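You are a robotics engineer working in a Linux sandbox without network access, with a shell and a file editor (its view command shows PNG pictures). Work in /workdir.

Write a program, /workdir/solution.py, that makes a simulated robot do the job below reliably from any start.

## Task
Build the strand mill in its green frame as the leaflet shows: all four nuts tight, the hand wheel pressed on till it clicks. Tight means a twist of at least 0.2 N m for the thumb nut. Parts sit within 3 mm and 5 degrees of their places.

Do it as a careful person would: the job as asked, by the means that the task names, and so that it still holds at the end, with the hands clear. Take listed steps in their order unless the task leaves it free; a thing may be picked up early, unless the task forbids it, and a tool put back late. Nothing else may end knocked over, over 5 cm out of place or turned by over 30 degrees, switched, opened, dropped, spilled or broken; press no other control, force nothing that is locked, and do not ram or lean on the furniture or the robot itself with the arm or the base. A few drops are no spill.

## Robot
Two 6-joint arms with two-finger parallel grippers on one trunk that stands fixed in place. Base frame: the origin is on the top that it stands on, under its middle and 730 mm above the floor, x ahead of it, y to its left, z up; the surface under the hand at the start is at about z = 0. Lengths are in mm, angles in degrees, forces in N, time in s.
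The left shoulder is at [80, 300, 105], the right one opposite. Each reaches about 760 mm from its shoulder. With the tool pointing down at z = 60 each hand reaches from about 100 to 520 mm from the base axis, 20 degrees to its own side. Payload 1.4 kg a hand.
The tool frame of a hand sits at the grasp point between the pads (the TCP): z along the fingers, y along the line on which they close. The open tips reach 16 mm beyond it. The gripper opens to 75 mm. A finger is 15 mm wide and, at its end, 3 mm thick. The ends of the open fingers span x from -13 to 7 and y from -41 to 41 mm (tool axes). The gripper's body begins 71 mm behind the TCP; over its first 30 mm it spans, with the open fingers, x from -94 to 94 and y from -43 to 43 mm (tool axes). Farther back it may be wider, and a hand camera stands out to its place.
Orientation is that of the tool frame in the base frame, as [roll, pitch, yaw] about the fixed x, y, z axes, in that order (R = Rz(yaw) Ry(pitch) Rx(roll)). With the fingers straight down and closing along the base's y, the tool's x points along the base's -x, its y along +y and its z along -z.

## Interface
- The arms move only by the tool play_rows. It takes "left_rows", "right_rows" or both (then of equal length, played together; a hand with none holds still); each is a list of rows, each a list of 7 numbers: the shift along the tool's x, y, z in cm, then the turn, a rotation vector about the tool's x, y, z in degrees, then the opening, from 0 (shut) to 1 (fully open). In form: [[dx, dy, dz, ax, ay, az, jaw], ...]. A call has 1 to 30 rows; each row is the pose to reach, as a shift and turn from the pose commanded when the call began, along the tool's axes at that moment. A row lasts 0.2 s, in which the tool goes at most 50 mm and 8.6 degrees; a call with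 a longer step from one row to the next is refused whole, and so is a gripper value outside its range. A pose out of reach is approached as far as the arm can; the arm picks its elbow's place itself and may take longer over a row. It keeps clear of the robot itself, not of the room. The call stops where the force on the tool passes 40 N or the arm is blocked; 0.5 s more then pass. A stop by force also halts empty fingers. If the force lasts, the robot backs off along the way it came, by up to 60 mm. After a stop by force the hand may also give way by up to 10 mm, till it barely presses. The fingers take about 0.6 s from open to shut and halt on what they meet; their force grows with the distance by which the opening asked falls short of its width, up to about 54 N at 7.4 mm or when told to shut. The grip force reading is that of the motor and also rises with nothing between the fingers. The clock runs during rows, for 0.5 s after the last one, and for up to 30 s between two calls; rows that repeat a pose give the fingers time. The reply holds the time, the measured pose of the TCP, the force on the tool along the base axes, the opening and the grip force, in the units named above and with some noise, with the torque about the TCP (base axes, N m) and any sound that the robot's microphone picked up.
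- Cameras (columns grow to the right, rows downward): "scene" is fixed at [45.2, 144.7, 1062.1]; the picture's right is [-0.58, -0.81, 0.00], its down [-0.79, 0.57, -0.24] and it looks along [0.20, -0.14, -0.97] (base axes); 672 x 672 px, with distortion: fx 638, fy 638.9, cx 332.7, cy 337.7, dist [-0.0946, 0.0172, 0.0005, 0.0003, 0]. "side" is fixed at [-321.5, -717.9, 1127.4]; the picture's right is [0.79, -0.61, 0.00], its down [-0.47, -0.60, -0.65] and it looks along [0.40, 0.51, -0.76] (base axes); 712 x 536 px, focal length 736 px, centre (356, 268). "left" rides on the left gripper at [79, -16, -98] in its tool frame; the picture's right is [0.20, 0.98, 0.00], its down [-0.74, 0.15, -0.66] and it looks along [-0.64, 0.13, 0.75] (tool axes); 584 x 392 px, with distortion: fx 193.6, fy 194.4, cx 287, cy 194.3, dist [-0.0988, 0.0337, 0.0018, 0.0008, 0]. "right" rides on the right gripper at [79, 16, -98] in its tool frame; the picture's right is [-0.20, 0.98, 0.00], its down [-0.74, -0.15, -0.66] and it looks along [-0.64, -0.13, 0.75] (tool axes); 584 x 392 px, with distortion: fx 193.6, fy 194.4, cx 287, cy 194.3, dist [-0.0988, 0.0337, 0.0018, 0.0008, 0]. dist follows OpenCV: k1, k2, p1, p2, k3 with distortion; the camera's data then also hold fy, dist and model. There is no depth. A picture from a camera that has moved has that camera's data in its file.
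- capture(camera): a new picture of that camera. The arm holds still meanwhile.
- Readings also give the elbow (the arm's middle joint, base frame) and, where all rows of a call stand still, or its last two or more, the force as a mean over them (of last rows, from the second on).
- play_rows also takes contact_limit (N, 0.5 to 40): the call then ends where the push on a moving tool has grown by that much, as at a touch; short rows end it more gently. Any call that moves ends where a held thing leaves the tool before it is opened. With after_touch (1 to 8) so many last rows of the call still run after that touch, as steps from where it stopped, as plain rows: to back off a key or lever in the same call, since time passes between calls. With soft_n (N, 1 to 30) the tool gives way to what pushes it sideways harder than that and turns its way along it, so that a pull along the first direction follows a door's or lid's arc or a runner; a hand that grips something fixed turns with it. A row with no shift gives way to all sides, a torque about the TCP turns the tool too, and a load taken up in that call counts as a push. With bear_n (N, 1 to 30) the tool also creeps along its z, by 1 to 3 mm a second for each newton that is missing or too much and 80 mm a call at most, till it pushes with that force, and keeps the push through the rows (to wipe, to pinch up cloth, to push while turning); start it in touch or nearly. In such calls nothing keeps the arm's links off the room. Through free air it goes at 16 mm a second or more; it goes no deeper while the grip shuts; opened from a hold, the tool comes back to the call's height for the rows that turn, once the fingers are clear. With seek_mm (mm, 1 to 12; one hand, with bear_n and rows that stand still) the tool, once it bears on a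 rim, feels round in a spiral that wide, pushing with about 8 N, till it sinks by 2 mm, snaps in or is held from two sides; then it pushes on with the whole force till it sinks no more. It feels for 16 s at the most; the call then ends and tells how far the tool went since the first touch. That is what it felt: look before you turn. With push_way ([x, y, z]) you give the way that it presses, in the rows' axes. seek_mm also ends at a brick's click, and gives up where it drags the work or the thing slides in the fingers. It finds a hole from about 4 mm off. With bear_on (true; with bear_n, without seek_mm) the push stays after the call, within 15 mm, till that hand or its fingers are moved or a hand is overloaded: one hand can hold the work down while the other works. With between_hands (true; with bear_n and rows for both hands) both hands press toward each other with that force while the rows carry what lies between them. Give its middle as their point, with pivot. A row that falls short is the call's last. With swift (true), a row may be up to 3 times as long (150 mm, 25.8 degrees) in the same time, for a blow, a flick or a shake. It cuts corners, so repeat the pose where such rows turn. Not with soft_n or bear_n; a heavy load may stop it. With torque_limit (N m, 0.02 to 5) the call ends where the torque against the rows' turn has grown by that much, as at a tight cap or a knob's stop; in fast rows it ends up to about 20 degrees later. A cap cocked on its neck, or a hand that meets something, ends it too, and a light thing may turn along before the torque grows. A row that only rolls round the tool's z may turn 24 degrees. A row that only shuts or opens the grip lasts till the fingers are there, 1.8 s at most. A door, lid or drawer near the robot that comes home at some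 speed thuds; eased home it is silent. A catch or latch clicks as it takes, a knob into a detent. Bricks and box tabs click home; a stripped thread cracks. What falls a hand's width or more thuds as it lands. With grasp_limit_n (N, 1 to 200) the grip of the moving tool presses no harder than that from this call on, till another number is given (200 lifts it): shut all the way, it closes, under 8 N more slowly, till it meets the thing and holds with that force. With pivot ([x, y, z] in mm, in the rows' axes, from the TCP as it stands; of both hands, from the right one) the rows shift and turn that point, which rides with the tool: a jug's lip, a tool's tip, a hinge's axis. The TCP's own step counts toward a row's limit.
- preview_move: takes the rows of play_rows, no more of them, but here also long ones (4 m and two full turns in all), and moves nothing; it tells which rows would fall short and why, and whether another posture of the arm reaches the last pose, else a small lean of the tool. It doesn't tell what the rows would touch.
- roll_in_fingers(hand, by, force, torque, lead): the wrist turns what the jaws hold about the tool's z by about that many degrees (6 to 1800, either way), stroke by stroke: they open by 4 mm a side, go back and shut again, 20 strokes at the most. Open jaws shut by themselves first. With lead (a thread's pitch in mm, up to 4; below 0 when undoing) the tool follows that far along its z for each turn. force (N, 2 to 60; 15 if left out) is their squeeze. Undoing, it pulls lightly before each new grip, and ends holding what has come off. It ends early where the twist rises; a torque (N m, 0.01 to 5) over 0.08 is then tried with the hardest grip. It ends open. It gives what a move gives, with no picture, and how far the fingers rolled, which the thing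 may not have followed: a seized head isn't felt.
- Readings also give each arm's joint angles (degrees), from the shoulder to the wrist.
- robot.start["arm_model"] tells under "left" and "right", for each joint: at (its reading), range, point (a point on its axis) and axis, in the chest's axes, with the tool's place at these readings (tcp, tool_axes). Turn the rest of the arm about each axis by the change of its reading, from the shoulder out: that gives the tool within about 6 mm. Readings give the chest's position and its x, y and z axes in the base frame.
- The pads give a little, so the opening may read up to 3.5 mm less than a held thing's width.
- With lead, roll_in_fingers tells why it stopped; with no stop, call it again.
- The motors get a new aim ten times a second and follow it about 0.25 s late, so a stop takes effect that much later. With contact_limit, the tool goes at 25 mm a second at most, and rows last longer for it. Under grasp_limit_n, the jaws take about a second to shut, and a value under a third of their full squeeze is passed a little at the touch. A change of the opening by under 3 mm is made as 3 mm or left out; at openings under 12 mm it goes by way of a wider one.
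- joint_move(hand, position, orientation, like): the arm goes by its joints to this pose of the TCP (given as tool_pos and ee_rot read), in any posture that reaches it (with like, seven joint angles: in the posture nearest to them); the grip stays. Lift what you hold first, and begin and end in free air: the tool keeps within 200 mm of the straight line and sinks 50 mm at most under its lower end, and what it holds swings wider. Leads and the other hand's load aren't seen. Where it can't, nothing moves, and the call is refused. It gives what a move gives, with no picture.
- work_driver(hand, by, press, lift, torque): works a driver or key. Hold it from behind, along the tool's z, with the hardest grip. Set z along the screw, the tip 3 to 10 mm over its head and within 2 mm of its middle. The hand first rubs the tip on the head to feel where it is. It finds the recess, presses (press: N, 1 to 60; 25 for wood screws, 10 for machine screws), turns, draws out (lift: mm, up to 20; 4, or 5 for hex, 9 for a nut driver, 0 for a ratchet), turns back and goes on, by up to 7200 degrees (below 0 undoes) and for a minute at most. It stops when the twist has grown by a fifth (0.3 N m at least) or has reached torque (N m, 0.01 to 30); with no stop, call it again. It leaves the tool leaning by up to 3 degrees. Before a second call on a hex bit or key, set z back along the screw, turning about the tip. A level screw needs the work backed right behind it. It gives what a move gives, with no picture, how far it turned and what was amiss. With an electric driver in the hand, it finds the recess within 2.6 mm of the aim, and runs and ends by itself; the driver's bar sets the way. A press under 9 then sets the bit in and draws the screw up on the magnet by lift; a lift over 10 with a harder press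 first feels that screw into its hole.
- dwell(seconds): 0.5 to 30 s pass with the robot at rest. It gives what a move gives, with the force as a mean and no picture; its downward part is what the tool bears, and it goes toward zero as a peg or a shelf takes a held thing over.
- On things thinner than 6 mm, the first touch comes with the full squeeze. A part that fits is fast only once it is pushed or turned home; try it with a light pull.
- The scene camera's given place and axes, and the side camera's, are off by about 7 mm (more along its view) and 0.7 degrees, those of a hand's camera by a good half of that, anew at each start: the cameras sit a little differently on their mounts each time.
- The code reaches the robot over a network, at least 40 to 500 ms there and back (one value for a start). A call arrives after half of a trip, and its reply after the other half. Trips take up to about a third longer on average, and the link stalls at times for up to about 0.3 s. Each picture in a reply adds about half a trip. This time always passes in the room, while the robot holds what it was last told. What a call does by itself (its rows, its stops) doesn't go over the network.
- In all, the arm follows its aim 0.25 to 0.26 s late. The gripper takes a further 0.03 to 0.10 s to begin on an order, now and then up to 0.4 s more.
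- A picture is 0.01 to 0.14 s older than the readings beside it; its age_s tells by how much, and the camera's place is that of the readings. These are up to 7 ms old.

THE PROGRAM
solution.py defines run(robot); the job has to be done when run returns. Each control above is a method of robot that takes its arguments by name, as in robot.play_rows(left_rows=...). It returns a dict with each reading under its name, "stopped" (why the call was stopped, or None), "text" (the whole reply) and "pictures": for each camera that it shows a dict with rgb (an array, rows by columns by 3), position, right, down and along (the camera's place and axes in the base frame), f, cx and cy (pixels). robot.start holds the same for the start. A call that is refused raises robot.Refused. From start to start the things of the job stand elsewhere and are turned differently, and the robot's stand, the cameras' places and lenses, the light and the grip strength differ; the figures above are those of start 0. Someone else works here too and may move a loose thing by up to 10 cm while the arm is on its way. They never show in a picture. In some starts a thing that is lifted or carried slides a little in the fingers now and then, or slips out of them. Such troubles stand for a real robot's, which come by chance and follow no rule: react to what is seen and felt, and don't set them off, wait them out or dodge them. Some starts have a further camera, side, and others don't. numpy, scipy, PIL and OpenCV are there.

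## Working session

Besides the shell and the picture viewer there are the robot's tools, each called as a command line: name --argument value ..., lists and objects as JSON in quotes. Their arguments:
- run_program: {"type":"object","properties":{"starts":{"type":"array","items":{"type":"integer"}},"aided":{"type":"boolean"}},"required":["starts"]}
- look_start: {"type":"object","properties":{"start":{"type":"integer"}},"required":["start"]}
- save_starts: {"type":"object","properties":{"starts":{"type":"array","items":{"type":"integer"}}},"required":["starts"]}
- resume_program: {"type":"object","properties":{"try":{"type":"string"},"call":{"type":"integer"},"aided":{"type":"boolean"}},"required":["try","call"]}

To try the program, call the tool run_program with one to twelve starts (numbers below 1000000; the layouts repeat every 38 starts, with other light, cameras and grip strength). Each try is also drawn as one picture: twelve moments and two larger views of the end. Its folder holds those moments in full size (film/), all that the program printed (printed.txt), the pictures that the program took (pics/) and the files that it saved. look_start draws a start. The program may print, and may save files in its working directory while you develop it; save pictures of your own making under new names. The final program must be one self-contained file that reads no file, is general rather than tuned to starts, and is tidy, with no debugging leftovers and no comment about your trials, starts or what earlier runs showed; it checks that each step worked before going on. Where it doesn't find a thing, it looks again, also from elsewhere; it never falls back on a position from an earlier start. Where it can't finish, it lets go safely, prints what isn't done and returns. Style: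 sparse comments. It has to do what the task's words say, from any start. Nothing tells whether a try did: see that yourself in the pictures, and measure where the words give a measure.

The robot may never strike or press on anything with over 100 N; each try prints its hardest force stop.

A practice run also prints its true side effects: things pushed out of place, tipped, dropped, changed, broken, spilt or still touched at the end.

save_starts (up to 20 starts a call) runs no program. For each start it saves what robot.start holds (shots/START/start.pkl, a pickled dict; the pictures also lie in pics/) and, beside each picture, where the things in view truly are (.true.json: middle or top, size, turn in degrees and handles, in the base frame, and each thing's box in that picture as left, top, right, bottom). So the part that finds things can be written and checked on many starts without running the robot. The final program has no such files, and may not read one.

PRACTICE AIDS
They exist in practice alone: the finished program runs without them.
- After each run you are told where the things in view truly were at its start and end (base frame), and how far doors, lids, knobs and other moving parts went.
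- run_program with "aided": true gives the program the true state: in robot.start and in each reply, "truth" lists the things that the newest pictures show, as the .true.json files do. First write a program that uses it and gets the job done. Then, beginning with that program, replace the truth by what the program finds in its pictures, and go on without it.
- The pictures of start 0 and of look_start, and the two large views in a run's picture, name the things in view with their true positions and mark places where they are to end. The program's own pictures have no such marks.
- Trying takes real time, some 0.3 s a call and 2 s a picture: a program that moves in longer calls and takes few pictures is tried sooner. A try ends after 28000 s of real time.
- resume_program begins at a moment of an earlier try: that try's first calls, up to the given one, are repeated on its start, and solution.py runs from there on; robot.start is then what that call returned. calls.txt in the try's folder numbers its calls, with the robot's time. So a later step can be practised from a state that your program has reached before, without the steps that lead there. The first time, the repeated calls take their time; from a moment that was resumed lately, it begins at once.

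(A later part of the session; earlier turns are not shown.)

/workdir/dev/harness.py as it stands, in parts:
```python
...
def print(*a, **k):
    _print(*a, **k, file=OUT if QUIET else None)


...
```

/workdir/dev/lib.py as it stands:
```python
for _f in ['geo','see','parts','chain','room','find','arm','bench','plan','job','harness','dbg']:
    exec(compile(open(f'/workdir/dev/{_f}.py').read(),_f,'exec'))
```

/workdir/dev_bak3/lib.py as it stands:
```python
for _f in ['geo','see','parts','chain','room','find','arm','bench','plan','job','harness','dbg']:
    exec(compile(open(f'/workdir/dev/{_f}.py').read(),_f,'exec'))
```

run_program --starts '[2,3,4,5,20,21,25,33]' --aided true

```text
start 2: the program ran to its end; ended at 1990 s after 1089 calls; force stops 0; side effects: none; picture: runs/027_start2/film.png
truly, at the start (base frame, mm): brass bearing block middle [434.0, 122.0, 13.0], turned -44.0 degrees; black spacer block middle [218.0, 12.0, 16.0], turned 135.0 degrees; brass bearing block middle [395.0, 69.0, 13.0], turned -75.0 degrees; brass bearing block middle [126.0, 199.0, 13.0], turned 156.0 degrees; black spacer block middle [197.0, 216.0, 16.0], turned 43.0 degrees; brass bearing block middle [266.0, 72.0, 13.0], turned -121.0 degrees; steel roller middle [253.0, 234.0, 25.0], turned 0.0 degrees; red rubber roller middle [317.0, 245.0, 25.0], turned 0.0 degrees; clamp bar middle [365.0, -246.0, 18.0], turned -90.0 degrees; clamp bar middle [365.0, -304.0, 18.0], turned -90.0 degrees; blue strand guide middle [335.0, -410.0, 46.0], turned -90.0 degrees; thumb nut middle [143.0, -104.0, 8.0], turned 18.0 degrees; thumb nut middle [348.0, 77.0, 8.0], turned -86.0 degrees; thumb nut middle [281.0, -356.0, 8.0], turned -56.0 degrees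; thumb nut middle [218.0, -92.0, 8.0], turned 145.0 degrees; wooden hand wheel middle [417.0, -420.0, 16.0], turned 51.0 degrees
truly, at the end (base frame, mm): brass bearing block middle [335.0, -45.0, 58.0], turned -90.0 degrees; black spacer block middle [335.0, -135.0, 87.0], turned 90.0 degrees; brass bearing block middle [335.0, -135.0, 115.0], turned -90.0 degrees; brass bearing block middle [335.0, -135.0, 58.0], turned 90.0 degrees; black spacer block middle [335.0, -45.0, 87.0], turned -90.0 degrees; brass bearing block middle [335.0, -45.0, 115.0], turned -90.0 degrees; steel roller middle [335.0, -99.0, 71.0], turned -180.0 degrees; red rubber roller middle [335.0, -90.0, 102.0], turned 0.0 degrees; clamp bar middle [335.0, -44.0, 132.0], turned -90.0 degrees; clamp bar middle [335.0, -135.0, 132.0], turned -91.0 degrees; blue strand guide middle [277.0, -90.0, 57.0], turned 90.0 degrees; thumb nut middle [309.0, -45.0, 144.0], turned -28.0 degrees; thumb nut middle [361.0, -45.0, 144.0], turned -158.0 degrees; thumb nut middle [309.0, -135.0, 144.0], turned -124.0 degrees; thumb nut middle [361.0, -135.0, 144.0], turned 43.0 degrees; wooden hand wheel middle [335.0, -169.0, 71.0], turned -180.0 degrees
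set down brass block [-159.53  201.34] -3 94
peck red roller [0. 0.] [-0.33 -0.96] 1.5 267
peck red roller [1.  0.5] [-0.5  -0.39] 1.4 270
!stopped 293 stopped in row 7 (right hand): the held thing left the tool; the commanded pose is now the measured 
!sound 293 thud
TROUBLE 293 the right arm stopped in row 7 (right hand): the held thing left the tool; the commanded p
forget brass block [-59.08 170.47 211.08] 293
part brass block [-35.61 255.83  13.  ] 45 1.0 0.45 0.38 295
set down brass block [-119.84 -328.22] -5 359
peck upper left brass block [0. 0.] [0.2  0.05] -1.1 391
peck upper left brass block [-1. -1.] [-0.56 -0.05] -0.7 395
peck upper left brass block [0.5 1.5] [1.   0.44] -0.7 399
peck upper left brass block [-1.5  1. ] [-1.08  1.09] 0.0 403
peck upper left brass block [ 1.5 -1.5] [ 0.95 -1.66] -1.2 407
peck upper left brass block [2. 1.] [2.44 0.57] -1.3 411
peck upper left brass block [-1.5 -2. ] [-1.06 -0.86] -0.1 415
peck upper left brass block [-0.5  2.5] [0.43 3.63] 0.6 419
peck upper left brass block [ 0.  -2.5] [ 0.5  -2.57] -0.8 423
peck upper left brass block [-2.5  1.5] [-1.33  2.65] 0.5 427
peck upper left brass block [ 2.5 -1. ] [ 3.98 -2.71] -0.7 431
peck upper left brass block [-3.  -0.5] [-2.47 -0.02] 0.4 435
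peck upper left brass block [2.  2.5] [1.94 0.36] -1.3 439
peck upper left brass block [ 3.  -0.5] [ 3.08 -2.58] -1.0 443
peck upper left brass block [-3.  1.] [-1.78  1.53] 0.2 447
peck upper left brass block [1.5 2.5] [2.16 0.29] -1.4 451
peck upper left brass block [3. 2.] [3.42 2.57] 0.5 455
peck upper left brass block [ 1.5 -3. ] [ 1.51 -2.54] -0.8 459
TROUBLE 460 the upper left brass block does not go in
set down brass block [-186.06  101.74] -3 472
doubt upper left brass block 0.18 n15 [ 0.01  0.02 -0.32] 508
!sound 1055 snap
done 16 of 16
calls 1089 cpu 76

start 3: the program ran to its end; ended at 1720 s after 935 calls; force stops 0; side effects: none; picture: runs/027_start3/film.png
truly, at the start (base frame, mm): brass bearing block middle [383.0, 419.0, 13.0], turned -139.0 degrees; black spacer block middle [166.0, 208.0, 16.0], turned -63.0 degrees; brass bearing block middle [457.0, 274.0, 13.0], turned -147.0 degrees; brass bearing block middle [462.0, 202.0, 13.0], turned 20.0 degrees; black spacer block middle [501.0, 235.0, 16.0], turned 53.0 degrees; brass bearing block middle [571.0, 242.0, 13.0], turned -102.0 degrees; steel roller middle [557.0, 411.0, 25.0], turned -45.0 degrees; red rubber roller middle [610.0, 373.0, 25.0], turned -45.0 degrees; clamp bar middle [296.0, -8.0, 18.0], turned -135.0 degrees; clamp bar middle [255.0, -49.0, 18.0], turned -135.0 degrees; blue strand guide middle [159.0, -103.0, 46.0], turned -135.0 degrees; thumb nut middle [190.0, 360.0, 8.0], turned 107.0 degrees; thumb nut middle [303.0, 338.0, 8.0], turned 9.0 degrees; thumb nut middle [205.0, -216.0, 8.0], turned -92.0 degrees; thumb nut middle [254.0, 172.0, 8.0], turned 159.0 degrees; wooden hand wheel middle [87.0, 121.0, 16.0], turned -98.0 degrees
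truly, at the end (base frame, mm): brass bearing block middle [354.0, 92.0, 58.0], turned -135.0 degrees; black spacer block middle [418.0, 156.0, 87.0], turned -135.0 degrees; brass bearing block middle [353.0, 92.0, 115.0], turned -135.0 degrees; brass bearing block middle [417.0, 156.0, 58.0], turned 45.0 degrees; black spacer block middle [354.0, 92.0, 87.0], turned 45.0 degrees; brass bearing block middle [417.0, 155.0, 115.0], turned -135.0 degrees; steel roller middle [379.0, 117.0, 71.0], turned 135.0 degrees; red rubber roller middle [385.0, 123.0, 102.0], turned -45.0 degrees; clamp bar middle [354.0, 92.0, 132.0], turned -135.0 degrees; clamp bar middle [416.0, 156.0, 132.0], turned -135.0 degrees; blue strand guide middle [344.0, 166.0, 57.0], turned 45.0 degrees; thumb nut middle [372.0, 74.0, 144.0], turned 50.0 degrees; thumb nut middle [335.0, 110.0, 144.0], turned -43.0 degrees; thumb nut middle [436.0, 137.0, 144.0], turned 71.0 degrees; thumb nut middle [399.0, 174.0, 144.0], turned 112.0 degrees; wooden hand wheel middle [329.0, 68.0, 71.0], turned -45.0 degrees
no view (f"no free way for the {arm.name} arm")
<run_path>.Trouble: no free way for the right arm
 6
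no view (f"no free way for the {arm.name} arm")
<run_path>.Trouble: no free way for the right arm
 13
no view (f"no free way for the {arm.name} arm")
<run_path>.Trouble: no free way for the right arm
 13
no view (f"no free way for the {arm.name} arm")
<run_path>.Trouble: no free way for the right arm
 13
slid spacer block 173 [-1.25 -0.04 -2.33 -0.14  0.04  0.18]
TROUBLE 205 the left hand does not get to the red roller
set down thumb nut [-182.09  147.35] -3 605
TROUBLE 719 the thumb nut is not where it was
set down thumb nut [ -92.05 -188.08] -5 748
!sound 898 snap
done 16 of 16
calls 935 cpu 62

start 4: the program ran to its end; ended at 1805 s after 1036 calls; force stops 0; side effects: none; picture: runs/027_start4/film.png
truly, at the start (base frame, mm): brass bearing block middle [283.0, -14.0, 13.0], turned 134.0 degrees; black spacer block middle [443.0, 13.0, 16.0], turned -7.0 degrees; brass bearing block middle [341.0, 252.0, 13.0], turned -84.0 degrees; brass bearing block middle [433.0, 88.0, 13.0], turned -9.0 degrees; black spacer block middle [502.0, 403.0, 16.0], turned -126.0 degrees; brass bearing block middle [432.0, 296.0, 13.0], turned -72.0 degrees; steel roller middle [253.0, 434.0, 25.0], turned 0.0 degrees; red rubber roller middle [317.0, 445.0, 25.0], turned 0.0 degrees; clamp bar middle [365.0, -46.0, 18.0], turned -90.0 degrees; clamp bar middle [365.0, -104.0, 18.0], turned -90.0 degrees; blue strand guide middle [335.0, -210.0, 46.0], turned -90.0 degrees; thumb nut middle [224.0, 245.0, 8.0], turned -168.0 degrees; thumb nut middle [207.0, -237.0, 8.0], turned 31.0 degrees; thumb nut middle [47.0, -150.0, 8.0], turned 86.0 degrees; thumb nut middle [462.0, -172.0, 8.0], turned -126.0 degrees; wooden hand wheel middle [477.0,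 -243.0, 16.0], turned 168.0 degrees
truly, at the end (base frame, mm): brass bearing block middle [335.0, 65.0, 58.0], turned 90.0 degrees; black spacer block middle [335.0, 65.0, 87.0], turned -90.0 degrees; brass bearing block middle [335.0, 155.0, 115.0], turned -90.0 degrees; brass bearing block middle [335.0, 155.0, 58.0], turned 90.0 degrees; black spacer block middle [335.0, 155.0, 87.0], turned -90.0 degrees; brass bearing block middle [335.0, 65.0, 115.0], turned -90.0 degrees; steel roller middle [335.0, 98.0, 71.0], turned 0.0 degrees; red rubber roller middle [335.0, 111.0, 102.0], turned -180.0 degrees; clamp bar middle [334.0, 156.0, 132.0], turned -90.0 degrees; clamp bar middle [334.0, 65.0, 132.0], turned -90.0 degrees; blue strand guide middle [335.0, -210.0, 46.0], turned -90.0 degrees; thumb nut middle [309.0, 155.0, 144.0], turned 126.0 degrees; thumb nut middle [309.0, 65.0, 144.0], turned -88.0 degrees; thumb nut middle [47.0, -150.0, 8.0], turned 86.0 degrees; thumb nut middle [361.0, 65.0, 144.0], turned 133.0 degrees; wooden hand wheel middle [477.0, -243.0, 16.0], turned 168.0 degrees
peck lower right brass block [0. 0.] [0.78 0.09] -4.0 89
set down steel roller [-130.33 -189.  ] -1 127
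slid spacer block 225 [ 1.09  0.12  3.86 -0.08 -0.12 -0.01]
TROUBLE 241 the right spacer block jams on its way in
set down spacer block [-204.08 -112.77] -3 250
peck right spacer block [0. 0.] [0.72 0.09] -3.8 280
slid red roller 314 [ 1.52 -0.03  2.49 -0.12 -2.35 -0.3 ]
peck front left thumb nut [0. 0.] [0.77 0.33] 0.3 490
TROUBLE 589 the left hand does not get to the thumb nut
TROUBLE 603 the left hand does not get to the thumb nut
TROUBLE 620 the left hand does not get to the thumb nut
peck back right thumb nut [0. 0.] [-0.6  -0.62] 0.2 658
peck back right thumb nut [0.5 1. ] [0.32 0.83] 0.3 662
peck back right thumb nut [ 1.5 -0.5] [ 1.67 -0.68] 0.4 666
peck front right thumb nut [0. 0.] [ 0.69 -0.23] 1.4 818
peck front right thumb nut [-1.   0.5] [-1.06  1.1 ] 1.3 821
TROUBLE 925 the right arm fell short
TROUBLE 937 the right arm fell short
TROUBLE 949 the right arm fell short
TROUBLE 960 the right arm fell short
TROUBLE 977 the right arm fell short
TROUBLE 1001 the right arm fell short
TROUBLE 1015 the right arm fell short
TROUBLE 1035 the right arm fell short
GAVE UP the right arm fell short
done 13 of 16
calls 1036 cpu 124

start 5: the program ran to its end; ended at 2366 s after 1128 calls; force stops 0; side effects: none; picture: runs/027_start5/film.png
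truly, at the start (base frame, mm): brass bearing block middle [162.0, 188.0, 13.0], turned -76.0 degrees; black spacer block middle [429.0, -55.0, 16.0], turned 8.0 degrees; brass bearing block middle [410.0, 230.0, 13.0], turned -71.0 degrees; brass bearing block middle [393.0, 320.0, 13.0], turned 120.0 degrees; black spacer block middle [214.0, 34.0, 16.0], turned -168.0 degrees; brass bearing block middle [263.0, 269.0, 13.0], turned -128.0 degrees; steel roller middle [253.0, 384.0, 25.0], turned 0.0 degrees; red rubber roller middle [317.0, 395.0, 25.0], turned 0.0 degrees; clamp bar middle [365.0, -96.0, 18.0], turned -90.0 degrees; clamp bar middle [365.0, -154.0, 18.0], turned -90.0 degrees; blue strand guide middle [335.0, -260.0, 46.0], turned -90.0 degrees; thumb nut middle [451.0, -208.0, 8.0], turned -44.0 degrees; thumb nut middle [298.0, -348.0, 8.0], turned 6.0 degrees; thumb nut middle [259.0, -227.0, 8.0], turned 45.0 degrees; thumb nut middle [185.0, 92.0, 8.0], turned -119.0 degrees; wooden hand wheel middle [248.0, -71.0, 16.0], turned 91.0 degrees
truly, at the end (base frame, mm): brass bearing block middle [335.0, 15.0, 58.0], turned -90.0 degrees; black spacer block middle [335.0, 15.0, 87.0], turned 90.0 degrees; brass bearing block middle [335.0, 15.0, 115.0], turned -90.0 degrees; brass bearing block middle [335.0, 105.0, 58.0], turned 90.0 degrees; black spacer block middle [335.0, 105.0, 87.0], turned -90.0 degrees; brass bearing block middle [335.0, 105.0, 115.0], turned -90.0 degrees; steel roller middle [335.0, 51.0, 71.0], turned 0.0 degrees; red rubber roller middle [335.0, 61.0, 102.0], turned 0.0 degrees; clamp bar middle [334.0, 105.0, 132.0], turned -89.0 degrees; clamp bar middle [334.0, 16.0, 132.0], turned -90.0 degrees; blue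 strand guide middle [277.0, 60.0, 57.0], turned -90.0 degrees; thumb nut middle [309.0, 15.0, 144.0], turned -152.0 degrees; thumb nut middle [361.0, 15.0, 144.0], turned -60.0 degrees; thumb nut middle [361.0, 105.0, 144.0], turned 77.0 degrees; thumb nut middle [309.0, 105.0, 144.0], turned -71.0 degrees; wooden hand wheel middle [335.0, -19.0, 71.0], turned 0.0 degrees
!stopped 122 stopped in row 8 (left hand): the held thing left the tool; the commanded pose is now the measured o
TROUBLE 122 the left arm stopped in row 8 (left hand): the held thing left the tool; the commanded pos
forget steel roller [ 16.62 215.   160.27] 122
part steel roller [ 49.28 128.18  15.  ] 96 1.0 0.30 0.52 128
TROUBLE 178 the steel roller is not where it was
TROUBLE 202 the steel roller is not where it was
slid steel roller 219 [ 0.68 -0.31  0.85 -0.31 -0.18 -0.46]
set down steel roller [-109.61 -214.5 ] -1 227
set down brass block [ 39.85 185.7 ] -3 429
peck back left thumb nut [0. 0.] [-0.39  0.01] -1.3 786
peck back left thumb nut [ 1.  -0.5] [ 1.46 -0.89] 0.3 790
peck front right thumb nut [0. 0.] [ 0.66 -0.73] 1.3 905
!sound 1035 snap
peck strand guide [0. 0.] [ 0.26 -0.68] -1.3 1064
peck strand guide [-0.5  1. ] [0.12 1.99] -1.1 1068
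peck strand guide [-1.5  0. ] [-2.22 -0.55] -1.4 1072
peck strand guide [1.5 0.5] [2.58 1.55] -1.2 1076
peck strand guide [0.5 0.5] [1.62 1.95] -1.2 1080
peck strand guide [-1.5  1. ] [-0.56  2.43] -1.2 1084
peck strand guide [ 1.5 -1.5] [ 1.99 -1.96] -1.4 1088
peck strand guide [0.5 0.5] [0.93 0.93] -1.1 1092
peck strand guide [-2.  1.] [-1.5   1.11] -1.1 1096
peck strand guide [-1.5 -2. ] [-1.55 -2.3 ] -1.2 1100
peck strand guide [ 0.5 -2.5] [-1.52 -2.42] -1.3 1104
peck strand guide [ 1.5 -0.5] [ 3.11 -1.17] -0.7 1108
peck strand guide [ 0.5 -2.5] [ 1.06 -2.77] -1.2 1112
peck strand guide [-3.   0.5] [-3.07  0.06] -1.1 1116
done 16 of 16
calls 1128 cpu 175

start 20: the program ran to its end; ended at 1837 s after 956 calls; force stops 0; side effects: none; picture: runs/027_start20/film.png
truly, at the start (base frame, mm): brass bearing block middle [413.0, -63.0, 13.0], turned -86.0 degrees; black spacer block middle [273.0, 134.0, 16.0], turned 152.0 degrees; brass bearing block middle [327.0, 52.0, 13.0], turned -72.0 degrees; brass bearing block middle [441.0, -9.0, 13.0], turned 55.0 degrees; black spacer block middle [411.0, 155.0, 16.0], turned 101.0 degrees; brass bearing block middle [329.0, 139.0, 13.0], turned -114.0 degrees; steel roller middle [253.0, 234.0, 25.0], turned 0.0 degrees; red rubber roller middle [317.0, 245.0, 25.0], turned 0.0 degrees; clamp bar middle [365.0, -246.0, 18.0], turned -90.0 degrees; clamp bar middle [365.0, -304.0, 18.0], turned -90.0 degrees; blue strand guide middle [335.0, -410.0, 46.0], turned -90.0 degrees; thumb nut middle [220.0, -288.0, 8.0], turned -124.0 degrees; thumb nut middle [500.0, -395.0, 8.0], turned 113.0 degrees; thumb nut middle [451.0, -154.0, 8.0], turned 89.0 degrees; thumb nut middle [206.0, -174.0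, 8.0], turned 9.0 degrees; wooden hand wheel middle [203.0, -415.0, 16.0], turned -24.0 degrees
truly, at the end (base frame, mm): brass bearing block middle [335.0, -45.0, 58.0], turned 90.0 degrees; black spacer block middle [335.0, -135.0, 87.0], turned 90.0 degrees; brass bearing block middle [335.0, -135.0, 115.0], turned -90.0 degrees; brass bearing block middle [335.0, -135.0, 58.0], turned 90.0 degrees; black spacer block middle [335.0, -45.0, 87.0], turned 90.0 degrees; brass bearing block middle [335.0, -45.0, 115.0], turned -90.0 degrees; steel roller middle [335.0, -99.0, 71.0], turned -180.0 degrees; red rubber roller middle [335.0, -89.0, 102.0], turned 180.0 degrees; clamp bar middle [335.0, -44.0, 132.0], turned -90.0 degrees; clamp bar middle [335.0, -135.0, 132.0], turned -89.0 degrees; blue strand guide middle [277.0, -90.0, 57.0], turned 90.0 degrees; thumb nut middle [309.0, -45.0, 144.0], turned -117.0 degrees; thumb nut middle [361.0, -135.0, 144.0], turned 61.0 degrees; thumb nut middle [309.0, -135.0, 144.0], turned 5.0 degrees; thumb nut middle [361.0, -45.0, 144.0], turned -41.0 degrees; wooden hand wheel middle [335.0, -169.0, 71.0], turned -180.0 degrees
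slid brass block 82 [-1.01  0.2  -1.21  0.07  0.32 -0.09]
set down brass block [-191.02   60.88] -3 90
!sound 916 snap
peck strand guide [0. 0.] [-0.64 -1.16] -2.6 945
done 16 of 16
calls 956 cpu 66

start 21: the program ran to its end; ended at 1733 s after 973 calls; force stops 0; side effects: none; picture: runs/027_start21/film.png
truly, at the start (base frame, mm): brass bearing block middle [376.0, 400.0, 13.0], turned 77.0 degrees; black spacer block middle [114.0, 165.0, 16.0], turned 74.0 degrees; brass bearing block middle [389.0, 306.0, 13.0], turned -92.0 degrees; brass bearing block middle [52.0, 468.0, 13.0], turned -152.0 degrees; black spacer block middle [154.0, 279.0, 16.0], turned 19.0 degrees; brass bearing block middle [271.0, 273.0, 13.0], turned -100.0 degrees; steel roller middle [203.0, 484.0, 25.0], turned 0.0 degrees; red rubber roller middle [267.0, 495.0, 25.0], turned 0.0 degrees; clamp bar middle [315.0, 4.0, 18.0], turned -90.0 degrees; clamp bar middle [315.0, -54.0, 18.0], turned -90.0 degrees; blue strand guide middle [285.0, -160.0, 46.0], turned -90.0 degrees; thumb nut middle [173.0, 25.0, 8.0], turned -79.0 degrees; thumb nut middle [378.0, -190.0, 8.0], turned -154.0 degrees; thumb nut middle [85.0, 18.0, 8.0], turned 93.0 degrees; thumb nut middle [114.0, -41.0, 8.0], turned 143.0 degrees; wooden hand wheel middle [214.0, -66.0, 16.0], turned -81.0 degrees
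truly, at the end (base frame, mm): brass bearing block middle [285.0, 205.0, 58.0], turned 90.0 degrees; black spacer block middle [285.0, 205.0, 87.0], turned 90.0 degrees; brass bearing block middle [285.0, 205.0, 115.0], turned -90.0 degrees; brass bearing block middle [285.0, 115.0, 58.0], turned 90.0 degrees; black spacer block middle [285.0, 115.0, 87.0], turned -90.0 degrees; brass bearing block middle [285.0, 115.0, 115.0], turned -90.0 degrees; steel roller middle [285.0, 151.0, 71.0], turned 0.0 degrees; red rubber roller middle [285.0, 161.0, 102.0], turned 180.0 degrees; clamp bar middle [284.0, 114.0, 132.0], turned -90.0 degrees; clamp bar middle [285.0, 205.0, 132.0], turned -89.0 degrees; blue strand guide middle [227.0, 160.0, 57.0], turned -90.0 degrees; thumb nut middle [311.0, 205.0, 144.0], turned -30.0 degrees; thumb nut middle [259.0, 205.0, 144.0], turned -118.0 degrees; thumb nut middle [259.0, 115.0, 144.0], turned -156.0 degrees; thumb nut middle [311.0, 115.0, 144.0], turned -140.0 degrees; wooden hand wheel middle [284.0, 81.0, 71.0], turned 180.0 degrees
doubt lower left brass block 0.25 n14 [-0.03  0.31 -0.37] 55
set down steel roller [ 82.24 227.44] -5 125
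set down spacer block [ 31.93 203.07] -3 229
doubt red roller 0.24 n35 [ 0.18  0.3  -1.22] 297
set down thumb nut [  6.93 203.38] -3 785
!sound 938 snap
done 16 of 16
calls 973 cpu 81

start 25: the program ran to its end; ended at 1827 s after 1003 calls; force stops 0; side effects: none; picture: runs/027_start25/film.png
truly, at the start (base frame, mm): brass bearing block middle [218.0, 230.0, 13.0], turned 91.0 degrees; black spacer block middle [392.0, 310.0, 16.0], turned 59.0 degrees; brass bearing block middle [382.0, 243.0, 13.0], turned -111.0 degrees; brass bearing block middle [494.0, 355.0, 13.0], turned 31.0 degrees; black spacer block middle [197.0, 174.0, 16.0], turned -4.0 degrees; brass bearing block middle [269.0, 298.0, 13.0], turned -73.0 degrees; steel roller middle [253.0, 434.0, 25.0], turned 0.0 degrees; red rubber roller middle [317.0, 445.0, 25.0], turned 0.0 degrees; clamp bar middle [365.0, -46.0, 18.0], turned -90.0 degrees; clamp bar middle [365.0, -104.0, 18.0], turned -90.0 degrees; blue strand guide middle [335.0, -210.0, 46.0], turned -90.0 degrees; thumb nut middle [409.0, 143.0, 8.0], turned 43.0 degrees; thumb nut middle [458.0, -182.0, 8.0], turned -117.0 degrees; thumb nut middle [121.0, 126.0, 8.0], turned -97.0 degrees; thumb nut middle [119.0, -216.0, 8.0], turned 158.0 degrees; wooden hand wheel middle [423.0, -305.0, 16.0], turned 149.0 degrees
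truly, at the end (base frame, mm): brass bearing block middle [335.0, 155.0, 58.0], turned 90.0 degrees; black spacer block middle [335.0, 65.0, 87.0], turned 90.0 degrees; brass bearing block middle [335.0, 155.0, 115.0], turned -90.0 degrees; brass bearing block middle [335.0, 65.0, 58.0], turned 90.0 degrees; black spacer block middle [335.0, 155.0, 87.0], turned 90.0 degrees; brass bearing block middle [335.0, 65.0, 115.0], turned -90.0 degrees; steel roller middle [335.0, 101.0, 71.0], turned 0.0 degrees; red rubber roller middle [335.0, 109.0, 102.0], turned 180.0 degrees; clamp bar middle [335.0, 155.0, 132.0], turned -88.0 degrees; clamp bar middle [334.0, 65.0, 132.0], turned -90.0 degrees; blue strand guide middle [277.0, 110.0, 57.0], turned -90.0 degrees; thumb nut middle [309.0, 65.0, 144.0], turned 65.0 degrees; thumb nut middle [361.0, 65.0, 144.0], turned -87.0 degrees; thumb nut middle [309.0, 155.0, 144.0], turned -39.0 degrees; thumb nut middle [361.0, 155.0, 144.0], turned -168.0 degrees; wooden hand wheel middle [336.0, 31.0, 71.0], turned -180.0 degrees
set down steel roller [ 85.39 284.43] 1 132
TROUBLE 648 the right arm fell short
set down thumb nut [-192.68 -113.45] -3 658
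peck back left thumb nut [0. 0.] [0.2  0.85] 0.5 690
TROUBLE 778 there is no way to take a thumb nut
TROUBLE 782 there is no way to take a thumb nut
TROUBLE 786 there is no way to take a thumb nut
slid thumb nut 802 [-0.45 -0.34 -0.59  0.02 -0.15  0.01]
set down thumb nut [-167.49  -88.64] -3 811
!sound 963 snap
done 16 of 16
calls 1003 cpu 228

start 33: the program ran to its end; ended at 2363 s after 1136 calls; force stops 0; side effects: none; picture: runs/027_start33/film.png
truly, at the start (base frame, mm): brass bearing block middle [223.0, 64.0, 13.0], turned 45.0 degrees; black spacer block middle [158.0, 307.0, 16.0], turned -121.0 degrees; brass bearing block middle [425.0, 257.0, 13.0], turned -103.0 degrees; brass bearing block middle [225.0, 180.0, 13.0], turned -89.0 degrees; black spacer block middle [213.0, 316.0, 16.0], turned -53.0 degrees; brass bearing block middle [309.0, 282.0, 13.0], turned -113.0 degrees; steel roller middle [253.0, 434.0, 25.0], turned 0.0 degrees; red rubber roller middle [317.0, 445.0, 25.0], turned 0.0 degrees; clamp bar middle [365.0, -46.0, 18.0], turned -90.0 degrees; clamp bar middle [365.0, -104.0, 18.0], turned -90.0 degrees; blue strand guide middle [335.0, -210.0, 46.0], turned -90.0 degrees; thumb nut middle [158.0, 148.0, 8.0], turned 121.0 degrees; thumb nut middle [201.0, 223.0, 8.0], turned 83.0 degrees; thumb nut middle [236.0, -148.0, 8.0], turned -47.0 degrees; thumb nut middle [448.0, 39.0, 8.0], turned 105.0 degrees; wooden hand wheel middle [59.0, -101.0, 16.0], turned -29.0 degrees
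truly, at the end (base frame, mm): brass bearing block middle [335.0, 65.0, 58.0], turned 90.0 degrees; black spacer block middle [335.0, 65.0, 87.0], turned 90.0 degrees; brass bearing block middle [335.0, 155.0, 115.0], turned -90.0 degrees; brass bearing block middle [335.0, 155.0, 58.0], turned -90.0 degrees; black spacer block middle [335.0, 155.0, 87.0], turned -90.0 degrees; brass bearing block middle [335.0, 65.0, 115.0], turned -90.0 degrees; steel roller middle [335.0, 101.0, 71.0], turned 0.0 degrees; red rubber roller middle [335.0, 109.0, 102.0], turned -180.0 degrees; clamp bar middle [335.0, 156.0, 132.0], turned -90.0 degrees; clamp bar middle [336.0, 65.0, 132.0], turned -90.0 degrees; blue strand guide middle [288.0, -69.0, 20.0], turned -133.0 degrees; thumb nut middle [361.0, 155.0, 144.0], turned 93.0 degrees; thumb nut middle [361.0, 65.0, 144.0], turned -19.0 degrees; thumb nut middle [309.0, 155.0, 144.0], turned 30.0 degrees; thumb nut middle [309.0, 65.0, 144.0], turned 30.0 degrees; wooden hand wheel middle [335.0, 31.0, 71.0], turned 180.0 degrees
doubt lower left brass block 0.21 n13 [-0.05  0.22 -1.18] 59
TROUBLE 74 the brass block is not where it was
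set down steel roller [ 93.75 295.37] -5 137
peck left spacer block [0. 0.] [-0.53 -0.57] -3.1 205
set down spacer block [ 93.75 295.37] -3 265
TROUBLE 462 the thumb nut is not where it was
forget thumb nut [-177.17   37.52    8.  ] 593
part thumb nut [-263.88    9.2     8.  ] -7 1.0 0.99 0.79 593
!sound 998 snap
!stopped 1016 stopped in row 6 (right hand): the held thing left the tool; the commanded pose is now the measured 
TROUBLE 1016 the right arm stopped in row 6 (right hand): the held thing left the tool; the commanded p
forget strand guide [ -82.39 -219.22   92.69] 1016
part strand guide [ -40.72 -184.69    3.  ] -71 0.0 0.61 0.75 1020
TROUBLE 1040 the strand guide is not where it was
TROUBLE 1051 the strand guide is not where it was
TROUBLE 1058 the strand guide is not where it was
TROUBLE 1066 the strand guide is not where it was
TROUBLE 1079 the strand guide is not where it was
TROUBLE 1087 the strand guide is not where it was
TROUBLE 1099 the strand guide is not where it was
TROUBLE 1107 the strand guide is not where it was
TROUBLE 1116 the strand guide is not where it was
TROUBLE 1133 the fingers did not get hold of the strand guide
GAVE UP the fingers did not get hold of the strand guide
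done 15 of 16
calls 1136 cpu 289
```

```bash
cd /workdir/dev && awk '/tight after/{c++} c>=3' ../runs/027_start4/out.txt | grep -v "^  review\|^  spot" | cut -c1-200 | head -70; python3 - <<'EOF'
import pickle
L=pickle.load(open('/workdir/runs/027_start4/log.pkl','rb'))[0]
for n,name,k,r in L:
    if 915<=n<=926: print(n,name,r['text'][:700].replace('\n',' | ') if n in(925,) or name=='preview_move' else '', r.get('right_tool_pos'), r.get('right_joint angles'))
EOF
```

```text
tight after 18 strokes [0.   0.17 0.29 0.52 0.5 ] idle 0.05 916
  frame right 0.93 n166 s2.0 True 919 [ 0.26 -0.7   0.28  0.1   0.17  0.09]
  check front right thumb nut 0.83 a0.81 n72 [-0.11  0.12 -0.03] 919
# 919 done t=1658
plan thumb nut [-286.98 -259.27    8.  ] right None 19 0.0
  recognise 922 [('thumb', '0.94/65', '1.0'), ('thumb', '0.94/39', '1.0'), ('space', '0.22/16', '1.0')]
  locate thumb nut 0.94 a0.92 n74 s0.4 True 922 [ 0.03 -0.01 -0.64] [-0.09 -0.05  0.3   0.   -0.04  0.  ]
# 922 done t=1663
plan thumb nut [-286.93 -260.35    8.  ] right None 19 0.0
>> TROUBLE 925 the right arm fell short
plan thumb nut [-286.93 -260.35    8.  ] right None 27 0.0
  recognise 931 [('thumb', '1.00/76', '1.0'), ('thumb', '0.99/69', '1.0'), ('space', '0.24/19', '1.0')]
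  locate thumb nut 0.99 a0.94 n78 s0.5 True 931 [-0.01  0.05 -0.18] [-0.09 -0.01  0.29 -0.01 -0.04  0.01]
# 931 done t=1673
plan thumb nut [-286.67 -260.19    8.  ] right None 27 0.0
>> TROUBLE 937 the right arm fell short
plan thumb nut [-286.67 -260.19    8.  ] right back left thumb nut 27 0.0
  recognise 943 [('thumb', '1.00/76', '1.0'), ('thumb', '1.00/69', '1.0'), ('space', '0.17/9', '1.0')]
  locate thumb nut 0.99 a0.94 n78 s0.5 True 943 [-0.02  0.04 -0.28] [-0.08 -0.01  0.27 -0.01 -0.03  0.  ]
# 943 done t=1684
plan thumb nut [-287.24 -259.91    8.  ] right back left thumb nut 28 0.0
>> TROUBLE 949 the right arm fell short
plan thumb nut [-287.24 -259.91    8.  ] right None 26 0.0
  recognise 954 [('thumb', '0.98/75', '1.0'), ('thumb', '0.98/68', '1.0'), ('space', '0.22/16', '1.0')]
  locate thumb nut 0.98 a0.94 n77 s0.3 True 954 [-0.04  0.03 -0.12] [-0.04  0.01  0.18 -0.01 -0.02  0.  ]
# 954 done t=1699
plan thumb nut [-287.17 -259.46    8.  ] right None 31 0.0
>> TROUBLE 960 the right arm fell short
plan thumb nut [-287.17 -259.46    8.  ] right None 39 0.0
  recognise 968 [('thumb', '0.99/76', '1.0'), ('thumb', '0.99/58', '1.0'), ('space', '0.20/13', '1.0')]
  locate thumb nut 0.99 a0.95 n78 s0.3 True 968 [-0.03  0.06 -0.21] [-0.05  0.02  0.16 -0.02 -0.02  0.  ]
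# 968 done t=1716
plan thumb nut [-286.96 -259.9     8.  ] right None 39 0.0
>> TROUBLE 977 the right arm fell short
plan thumb nut [-286.96 -259.9     8.  ] right None 40 0.0
  recognise 990 [('thumb', '1.00/76', '1.0'), ('thumb', '1.00/69', '1.0'), ('space', '0.22/16', '1.0')]
  locate thumb nut 0.99 a0.94 n78 s0.5 True 990 [-0.06  0.03 -0.16] [-0.05  0.01  0.26 -0.01 -0.02  0.  ]
# 990 done t=1740
plan thumb nut [-287.03 -259.83    8.  ] right None 38 0.0
>> TROUBLE 1001 the right arm fell short
plan thumb nut [-287.03 -259.83    8.  ] right None 26 0.0
  recognise 1006 [('thumb', '0.99/75', '1.0'), ('thumb', '0.98/68', '1.0'), ('space', '0.19/12', '1.0')]
  locate thumb nut 0.98 a0.94 n78 s0.3 True 1006 [-0.03 -0.05 -0.18] [-0.01 -0.03  0.16  0.01 -0.01  0.  ]
# 1006 done t=1764
plan thumb nut [-287.07 -259.37    8.  ] right None 39 0.0
>> TROUBLE 1015 the right arm fell short
plan thumb nut [-287.07 -259.37    8.  ] right None 40 0.0
  recognise 1025 [('thumb', '0.99/76', '1.0'), ('thumb', '0.93/64', '1.0'), ('space', '0.22/16', '1.0')]
  locate thumb nut 0.99 a0.94 n78 s0.4 True 1025 [-0.05  0.02 -0.17] [-0.04  0.    0.21 -0.01 -0.02  0.  ]
# 1025 done t=1788
plan thumb nut [-286.71 -259.37    8.  ] right None 41 0.0
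>> TROUBLE 1035 the right arm fell short
>> GAVE UP the right arm fell short
>> done 13 of 16
>> calls 1036 cpu 124
915 play_rows  [319.9, 51.8, 153.4] [49.7, 12.8, 0.0, 89.1, 42.3, 74.9, -19.2]
916 play_rows  [320.3, 52.0, 153.0] [51.1, 11.9, 0.0, 90.5, 40.4, 80.4, -12.6]
917 play_rows  [318.7, 50.8, 152.2] [51.1, 11.9, 0.0, 90.4, 40.8, 80.9, -10.3]
918 play_rows  [319.6, 50.6, 181.8] [51.0, 12.2, 0.0, 83.5, 47.0, 80.5, -10.7]
919 capture  None None
920 preview_move right hand would fall short: row 2, 3 (row 2: the arm would meet the robot's body; short by 41.0 mm and 5.0 degrees; no clear posture reaches the last pose from here) None None
921 play_rows  [74.9, -162.4, 92.7] [74.4, -17.7, 0.0, 127.5, 73.3, 87.8, 21.7]
922 capture  None None
923 preview_move right hand would fall short: row 2, 3 (row 2: the arm would meet the robot's body; short by 92.0 mm and 25.0 degrees; no clear posture reaches the last pose from here) None None
924 play_rows  [69.9, -168.2, 70.3] [74.7, -18.6, 0.0, 133.4, 68.6, 87.9, 25.8]
925 joint_move time_s: 1668.1 | left_tool_pos: [128.6, 458.2, 320.1] | left_ee_rot: [-179.6, 50.0, -113.2] | left_ft_force: [0.1, 0.5, 0.6] | left_wrist_torque: [0.02, 0.01, 0.01] | left_finger_gap: 41.0 | left_finger_force: 0.0 | left_joint angles: [-67.1, -38.1, 0.0, 91.1, 77.0, 89.4, -0.2] | left_elbow: [4.1, 167.9, 313.0] | right_tool_pos: [69.9, -168.2, 70.3] | right_ee_rot: [179.6, -4.0, -131.2] | right_ft_force: [0.2, 0.0, 0.0] | right_wrist_torque: [0.0, 0.0, -0.03] | right_finger_gap: 41.0 | right_finger_force: 0.0 | right_joint angles: [74.7, -18.6, 0.0, 133.4, 68.6, 87.9, 25.8] | right_elbow: [43.1, -361.9, 354.9] | chest position: [-0.0, 0.1, 105.0] | chest axes: [[1.0, 0.0, 0.0], [0.0, 1.0, 0.0], [0.0, 0.0, 1.0]] [69.9, -168.2, 70.3] [74.7, -18.6, 0.0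, 133.4, 68.6, 87.9, 25.8]
926 preview_move right hand would fall short: row 2, 3 (row 2: the arm would meet the robot's body; short by 89.0 mm and 24.0 degrees; no clear posture reaches the last pose from here) None None
```

```bash
cd /workdir/dev && sed -n '/forget strand guide/,$p' ../runs/027_start33/out.txt | grep -v "^  review" | cut -c1-220 | head -60
```

```text
>> forget strand guide [ -82.39 -219.22   92.69] 1016
  spot strand guide [  13.41 -306.17   47.67] m0 s0.00 h-1.00 1018
  spot strand guide [-46.31  15.08  61.36] m0 s0.00 h-1.00 1018
  spot strand guide [ -40.72 -184.69    3.  ] m71 s0.61 h0.75 1020
>> part strand guide [ -40.72 -184.69    3.  ] -71 0.0 0.61 0.75 1020
  spot strand guide [ -40.72 -184.66    3.  ] m71 s0.61 h0.75 1020
  spot strand guide [  -3.63 -328.92   43.83] m0 s0.00 h-1.00 1020
  spot strand guide [-44.75  -2.05  64.27] m0 s0.00 h0.00 1020
  recognise 1022 [('stran', '0.36/45', '0.0'), ('stran*', '0.63/32', '-0.2'), ('stran', '0.36/27', '0.0')]
  recognise 1024 [('stran', '0.36/45 0.36/43', '0.0'), ('stran*', '0.63/32 0.49/26', '-0.2'), ('stran', '0.36/26 0.36/27', '0.0')]
  locate strand guide 0.33 a0.81 n58 s0.2 True 1024 [-0.   -0.02  0.  ] [-0.    0.01 -0.02  0.   -0.   -0.  ]
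# 1024 done t=1952
plan strand guide [ -39.   -186.14    3.  ] left None 22 0.0
  recognise 1027 [('stran', '0.11/0', '0.0')]
  recognise 1029 [('stran', '0.63/105 0.11/0', '0.0'), ('stran', '0.11/0 0.63/105', '0.0'), ('stran', '0.63/96 0.11/0', '0.0')]
  locate strand guide 0.60 a0.85 n113 s2.6 True 1029 [ 0.   -1.36  0.  ] [-0.35 -0.03 -0.99 -0.05 -0.19  0.03]
# 1029 done t=1984
plan strand guide [ -39.62 -183.13    3.  ] left None 22 0.0
  locate strand guide 0.29 a0.88 n54 s0.1 True 1031 [ 0.    1.31 -0.  ] [-0.  0. -0.  0. -0. -0.]
  locate strand guide 0.27 a0.87 n53 s0.0 True 1036 [0.   0.01 0.  ] [0. 0. 0. 0. 0. 0.]
  locate strand guide 0.05 a0.68 n7 s0.1 False 1040 [ 0.   -0.43  0.  ] [ 0. -0.  0.  0.  0.  0.]
>> TROUBLE 1040 the strand guide is not where it was
  recognise 1044 [('stran', '0.35/47', '0.0'), ('stran', '0.35/43', '0.0'), ('stran*', '0.61/32', '-0.2')]
  recognise 1046 [('stran', '0.36/49 0.36/48', '0.0'), ('stran', '0.35/47 0.36/49', '0.0'), ('stran', '0.35/43 0.37/45', '0.0')]
  locate strand guide 0.32 a0.82 n57 s0.4 True 1046 [-0.    0.04  0.  ] [ 0.01  0.02  0.   -0.   -0.    0.  ]
# 1046 done t=2036
plan strand guide [ -38.09 -189.02    3.  ] right None 25 0.0
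  locate strand guide 0.27 a0.91 n52 s1.0 True 1048 [ 0.   10.22 -0.  ] [-0.01  0.06  0.   -0.01 -0.   -0.  ]
  locate strand guide 0.03 a0.61 n6 s0.4 False 1051 [-0.    3.85  0.  ] [-0.  0.  0. -0.  0.  0.]
>> TROUBLE 1051 the strand guide is not where it was
  recognise 1054 [('stran', '0.36/44', '0.0'), ('stran', '0.31/39', '0.0'), ('stran*', '0.64/33', '0.2')]
  recognise 1056 [('stran', '0.38/50 0.36/49', '0.0'), ('stran', '0.36/44 0.38/46', '0.0'), ('stran', '0.34/37 0.33/38', '0.0')]
  locate strand guide 0.34 a0.82 n57 s0.2 True 1056 [ 0.    0.07 -0.  ] [-0.01  0.01 -0.04  0.   -0.   -0.  ]
# 1056 done t=2071
plan strand guide [ -38.49 -186.87    3.  ] right None 24 0.0
  locate strand guide 0.12 a0.53 n24 s0.5 False 1058 [-0.01 -3.01 -0.  ] [ 0.  0.  0.  0.  0. -0.]
>> TROUBLE 1058 the strand guide is not where it was
  recognise 1060 [('stran', '0.35/48', '0.0'), ('stran', '0.35/43', '0.0'), ('stran*', '0.64/33', '-0.2')]
  recognise 1062 [('stran', '0.37/50 0.36/48', '0.0'), ('stran', '0.35/48 0.37/50', '0.0'), ('stran', '0.35/43 0.36/45', '0.0')]
  locate strand guide 0.34 a0.86 n62 s0.3 True 1062 [0.   0.07 0.  ] [-0.04 -0.   -0.11  0.01 -0.01 -0.  ]
# 1062 done t=2100
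plan strand guide [ -39.45 -184.31    3.  ] right None 32 0.0
  locate strand guide 0.14 a0.87 n29 s0.4 True 1064 [ 0.   -2.08  0.  ] [ 0.01 -0.01  0.    0.   -0.   -0.  ]
  locate strand guide 0.04 a0.66 n6 s0.4 False 1066 [ 0.   -4.16 -0.  ] [-0.  0. -0. -0.  0. -0.]
>> TROUBLE 1066 the strand guide is not where it was
  recognise 1069 [('stran', '0.36/49', '0.0'), ('stran', '0.36/45', '0.0'), ('stran*', '0.63/33', '0.2')]
  recognise 1071 [('stran', '0.36/49 0.36/48', '0.0'), ('stran', '0.36/48 0.35/48', '0.0'), ('stran', '0.36/45 0.36/44', '0.0')]
  locate strand guide 0.36 a0.89 n65 s0.1 True 1071 [0.   0.07 0.  ] [-0.01 -0.   -0.04  0.01 -0.   -0.  ]
# 1071 done t=2134
plan strand guide [ -39.77 -183.9     3.  ] right None 41 0.0
  locate strand guide 0.19 a0.64 n39 s0.2 True 1076 [ 0.   -1.96  0.  ] [ 0.   -0.01  0.    0.   -0.    0.  ]
  locate strand guide 0.16 a0.51 n33 s0.2 False 1079 [-0.   -1.08 -0.  ] [-0.  0.  0. -0.  0.  0.]
>> TROUBLE 1079 the strand guide is not where it was
  recognise 1082 [('stran', '0.36/49', '0.0'), ('stran', '0.36/45', '0.0'), ('stran*', '0.65/34', '0.2')]
  recognise 1084 [('stran', '0.36/48 0.36/50', '0.0'), ('stran', '0.36/49 0.36/48', '0.0'), ('stran', '0.36/45 0.36/44', '0.0')]
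  locate strand guide 0.36 a0.88 n66 s0.0 True 1084 [0.   0.02 0.  ] [-0.01 -0.   -0.02  0.   -0.   -0.  ]
# 1084 done t=2173
plan strand guide [ -39.9  -183.72    3.  ] right None 45 0.0
  locate strand guide 0.05 a0.69 n7 s1.5 False 1087 [-0.17 -2.69  0.01] [ 0.  0. -0. -0. -0. -0.]
>> TROUBLE 1087 the strand guide is not where it was
```

```bash
cd /workdir/dev && cat show.py; python3 show.py 27 33 3 1 0 1020 1022 1024 1029 1031 1036 raw; python3 - <<'EOF'
import pickle
L=pickle.load(open('/workdir/runs/027_start33/log.pkl','rb'))[0]
for n,name,k,r in L:
    if n in (1020,1022,1029):
        for t in r.get('truth',[]):
            if 'guide' in t['name']: print(n,t)
EOF
```

```text
"""show.py run start cols scale crop(WxH|0) n1 n2 | a-b ... [raw]"""
exec(open('/workdir/dev/lib.py').read())
a=sys.argv[1:];raw='raw' in a
if raw:a.remove('raw')
R=Run(a[0],a[1]);ns=[]
for x in a[5:]:
    ns+=R.pics(*map(int,x.split('-'))) if '-' in x else [int(x)]
crop=None if a[4]=='0' else tuple(map(int,a[4].split('x'))) if 'x' in a[4] else int(a[4])
mont([R.draw(n,float(a[3]),crop,dots=not raw) for n in ns],int(a[2]));print(ns)
[1020, 1022, 1024, 1029, 1031, 1036]
1020 {'name': 'blue strand guide', 'centre': [279.0, -79.0, 20.0], 'size': [40.0, 6.0, 82.0], 'yaw': -165.0, 'tilt': 90, 'foot_top_z': [0.0, 40.0]}
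1022 {'name': 'blue strand guide', 'centre': [279.0, -79.0, 20.0], 'size': [40.0, 6.0, 82.0], 'yaw': -165.0, 'tilt': 90, 'foot_top_z': [0.0, 40.0]}
1029 {'name': 'blue strand guide', 'centre': [279.0, -79.0, 20.0], 'size': [40.0, 6.0, 82.0], 'yaw': -165.0, 'tilt': 90, 'foot_top_z': [0.0, 40.0]}
```

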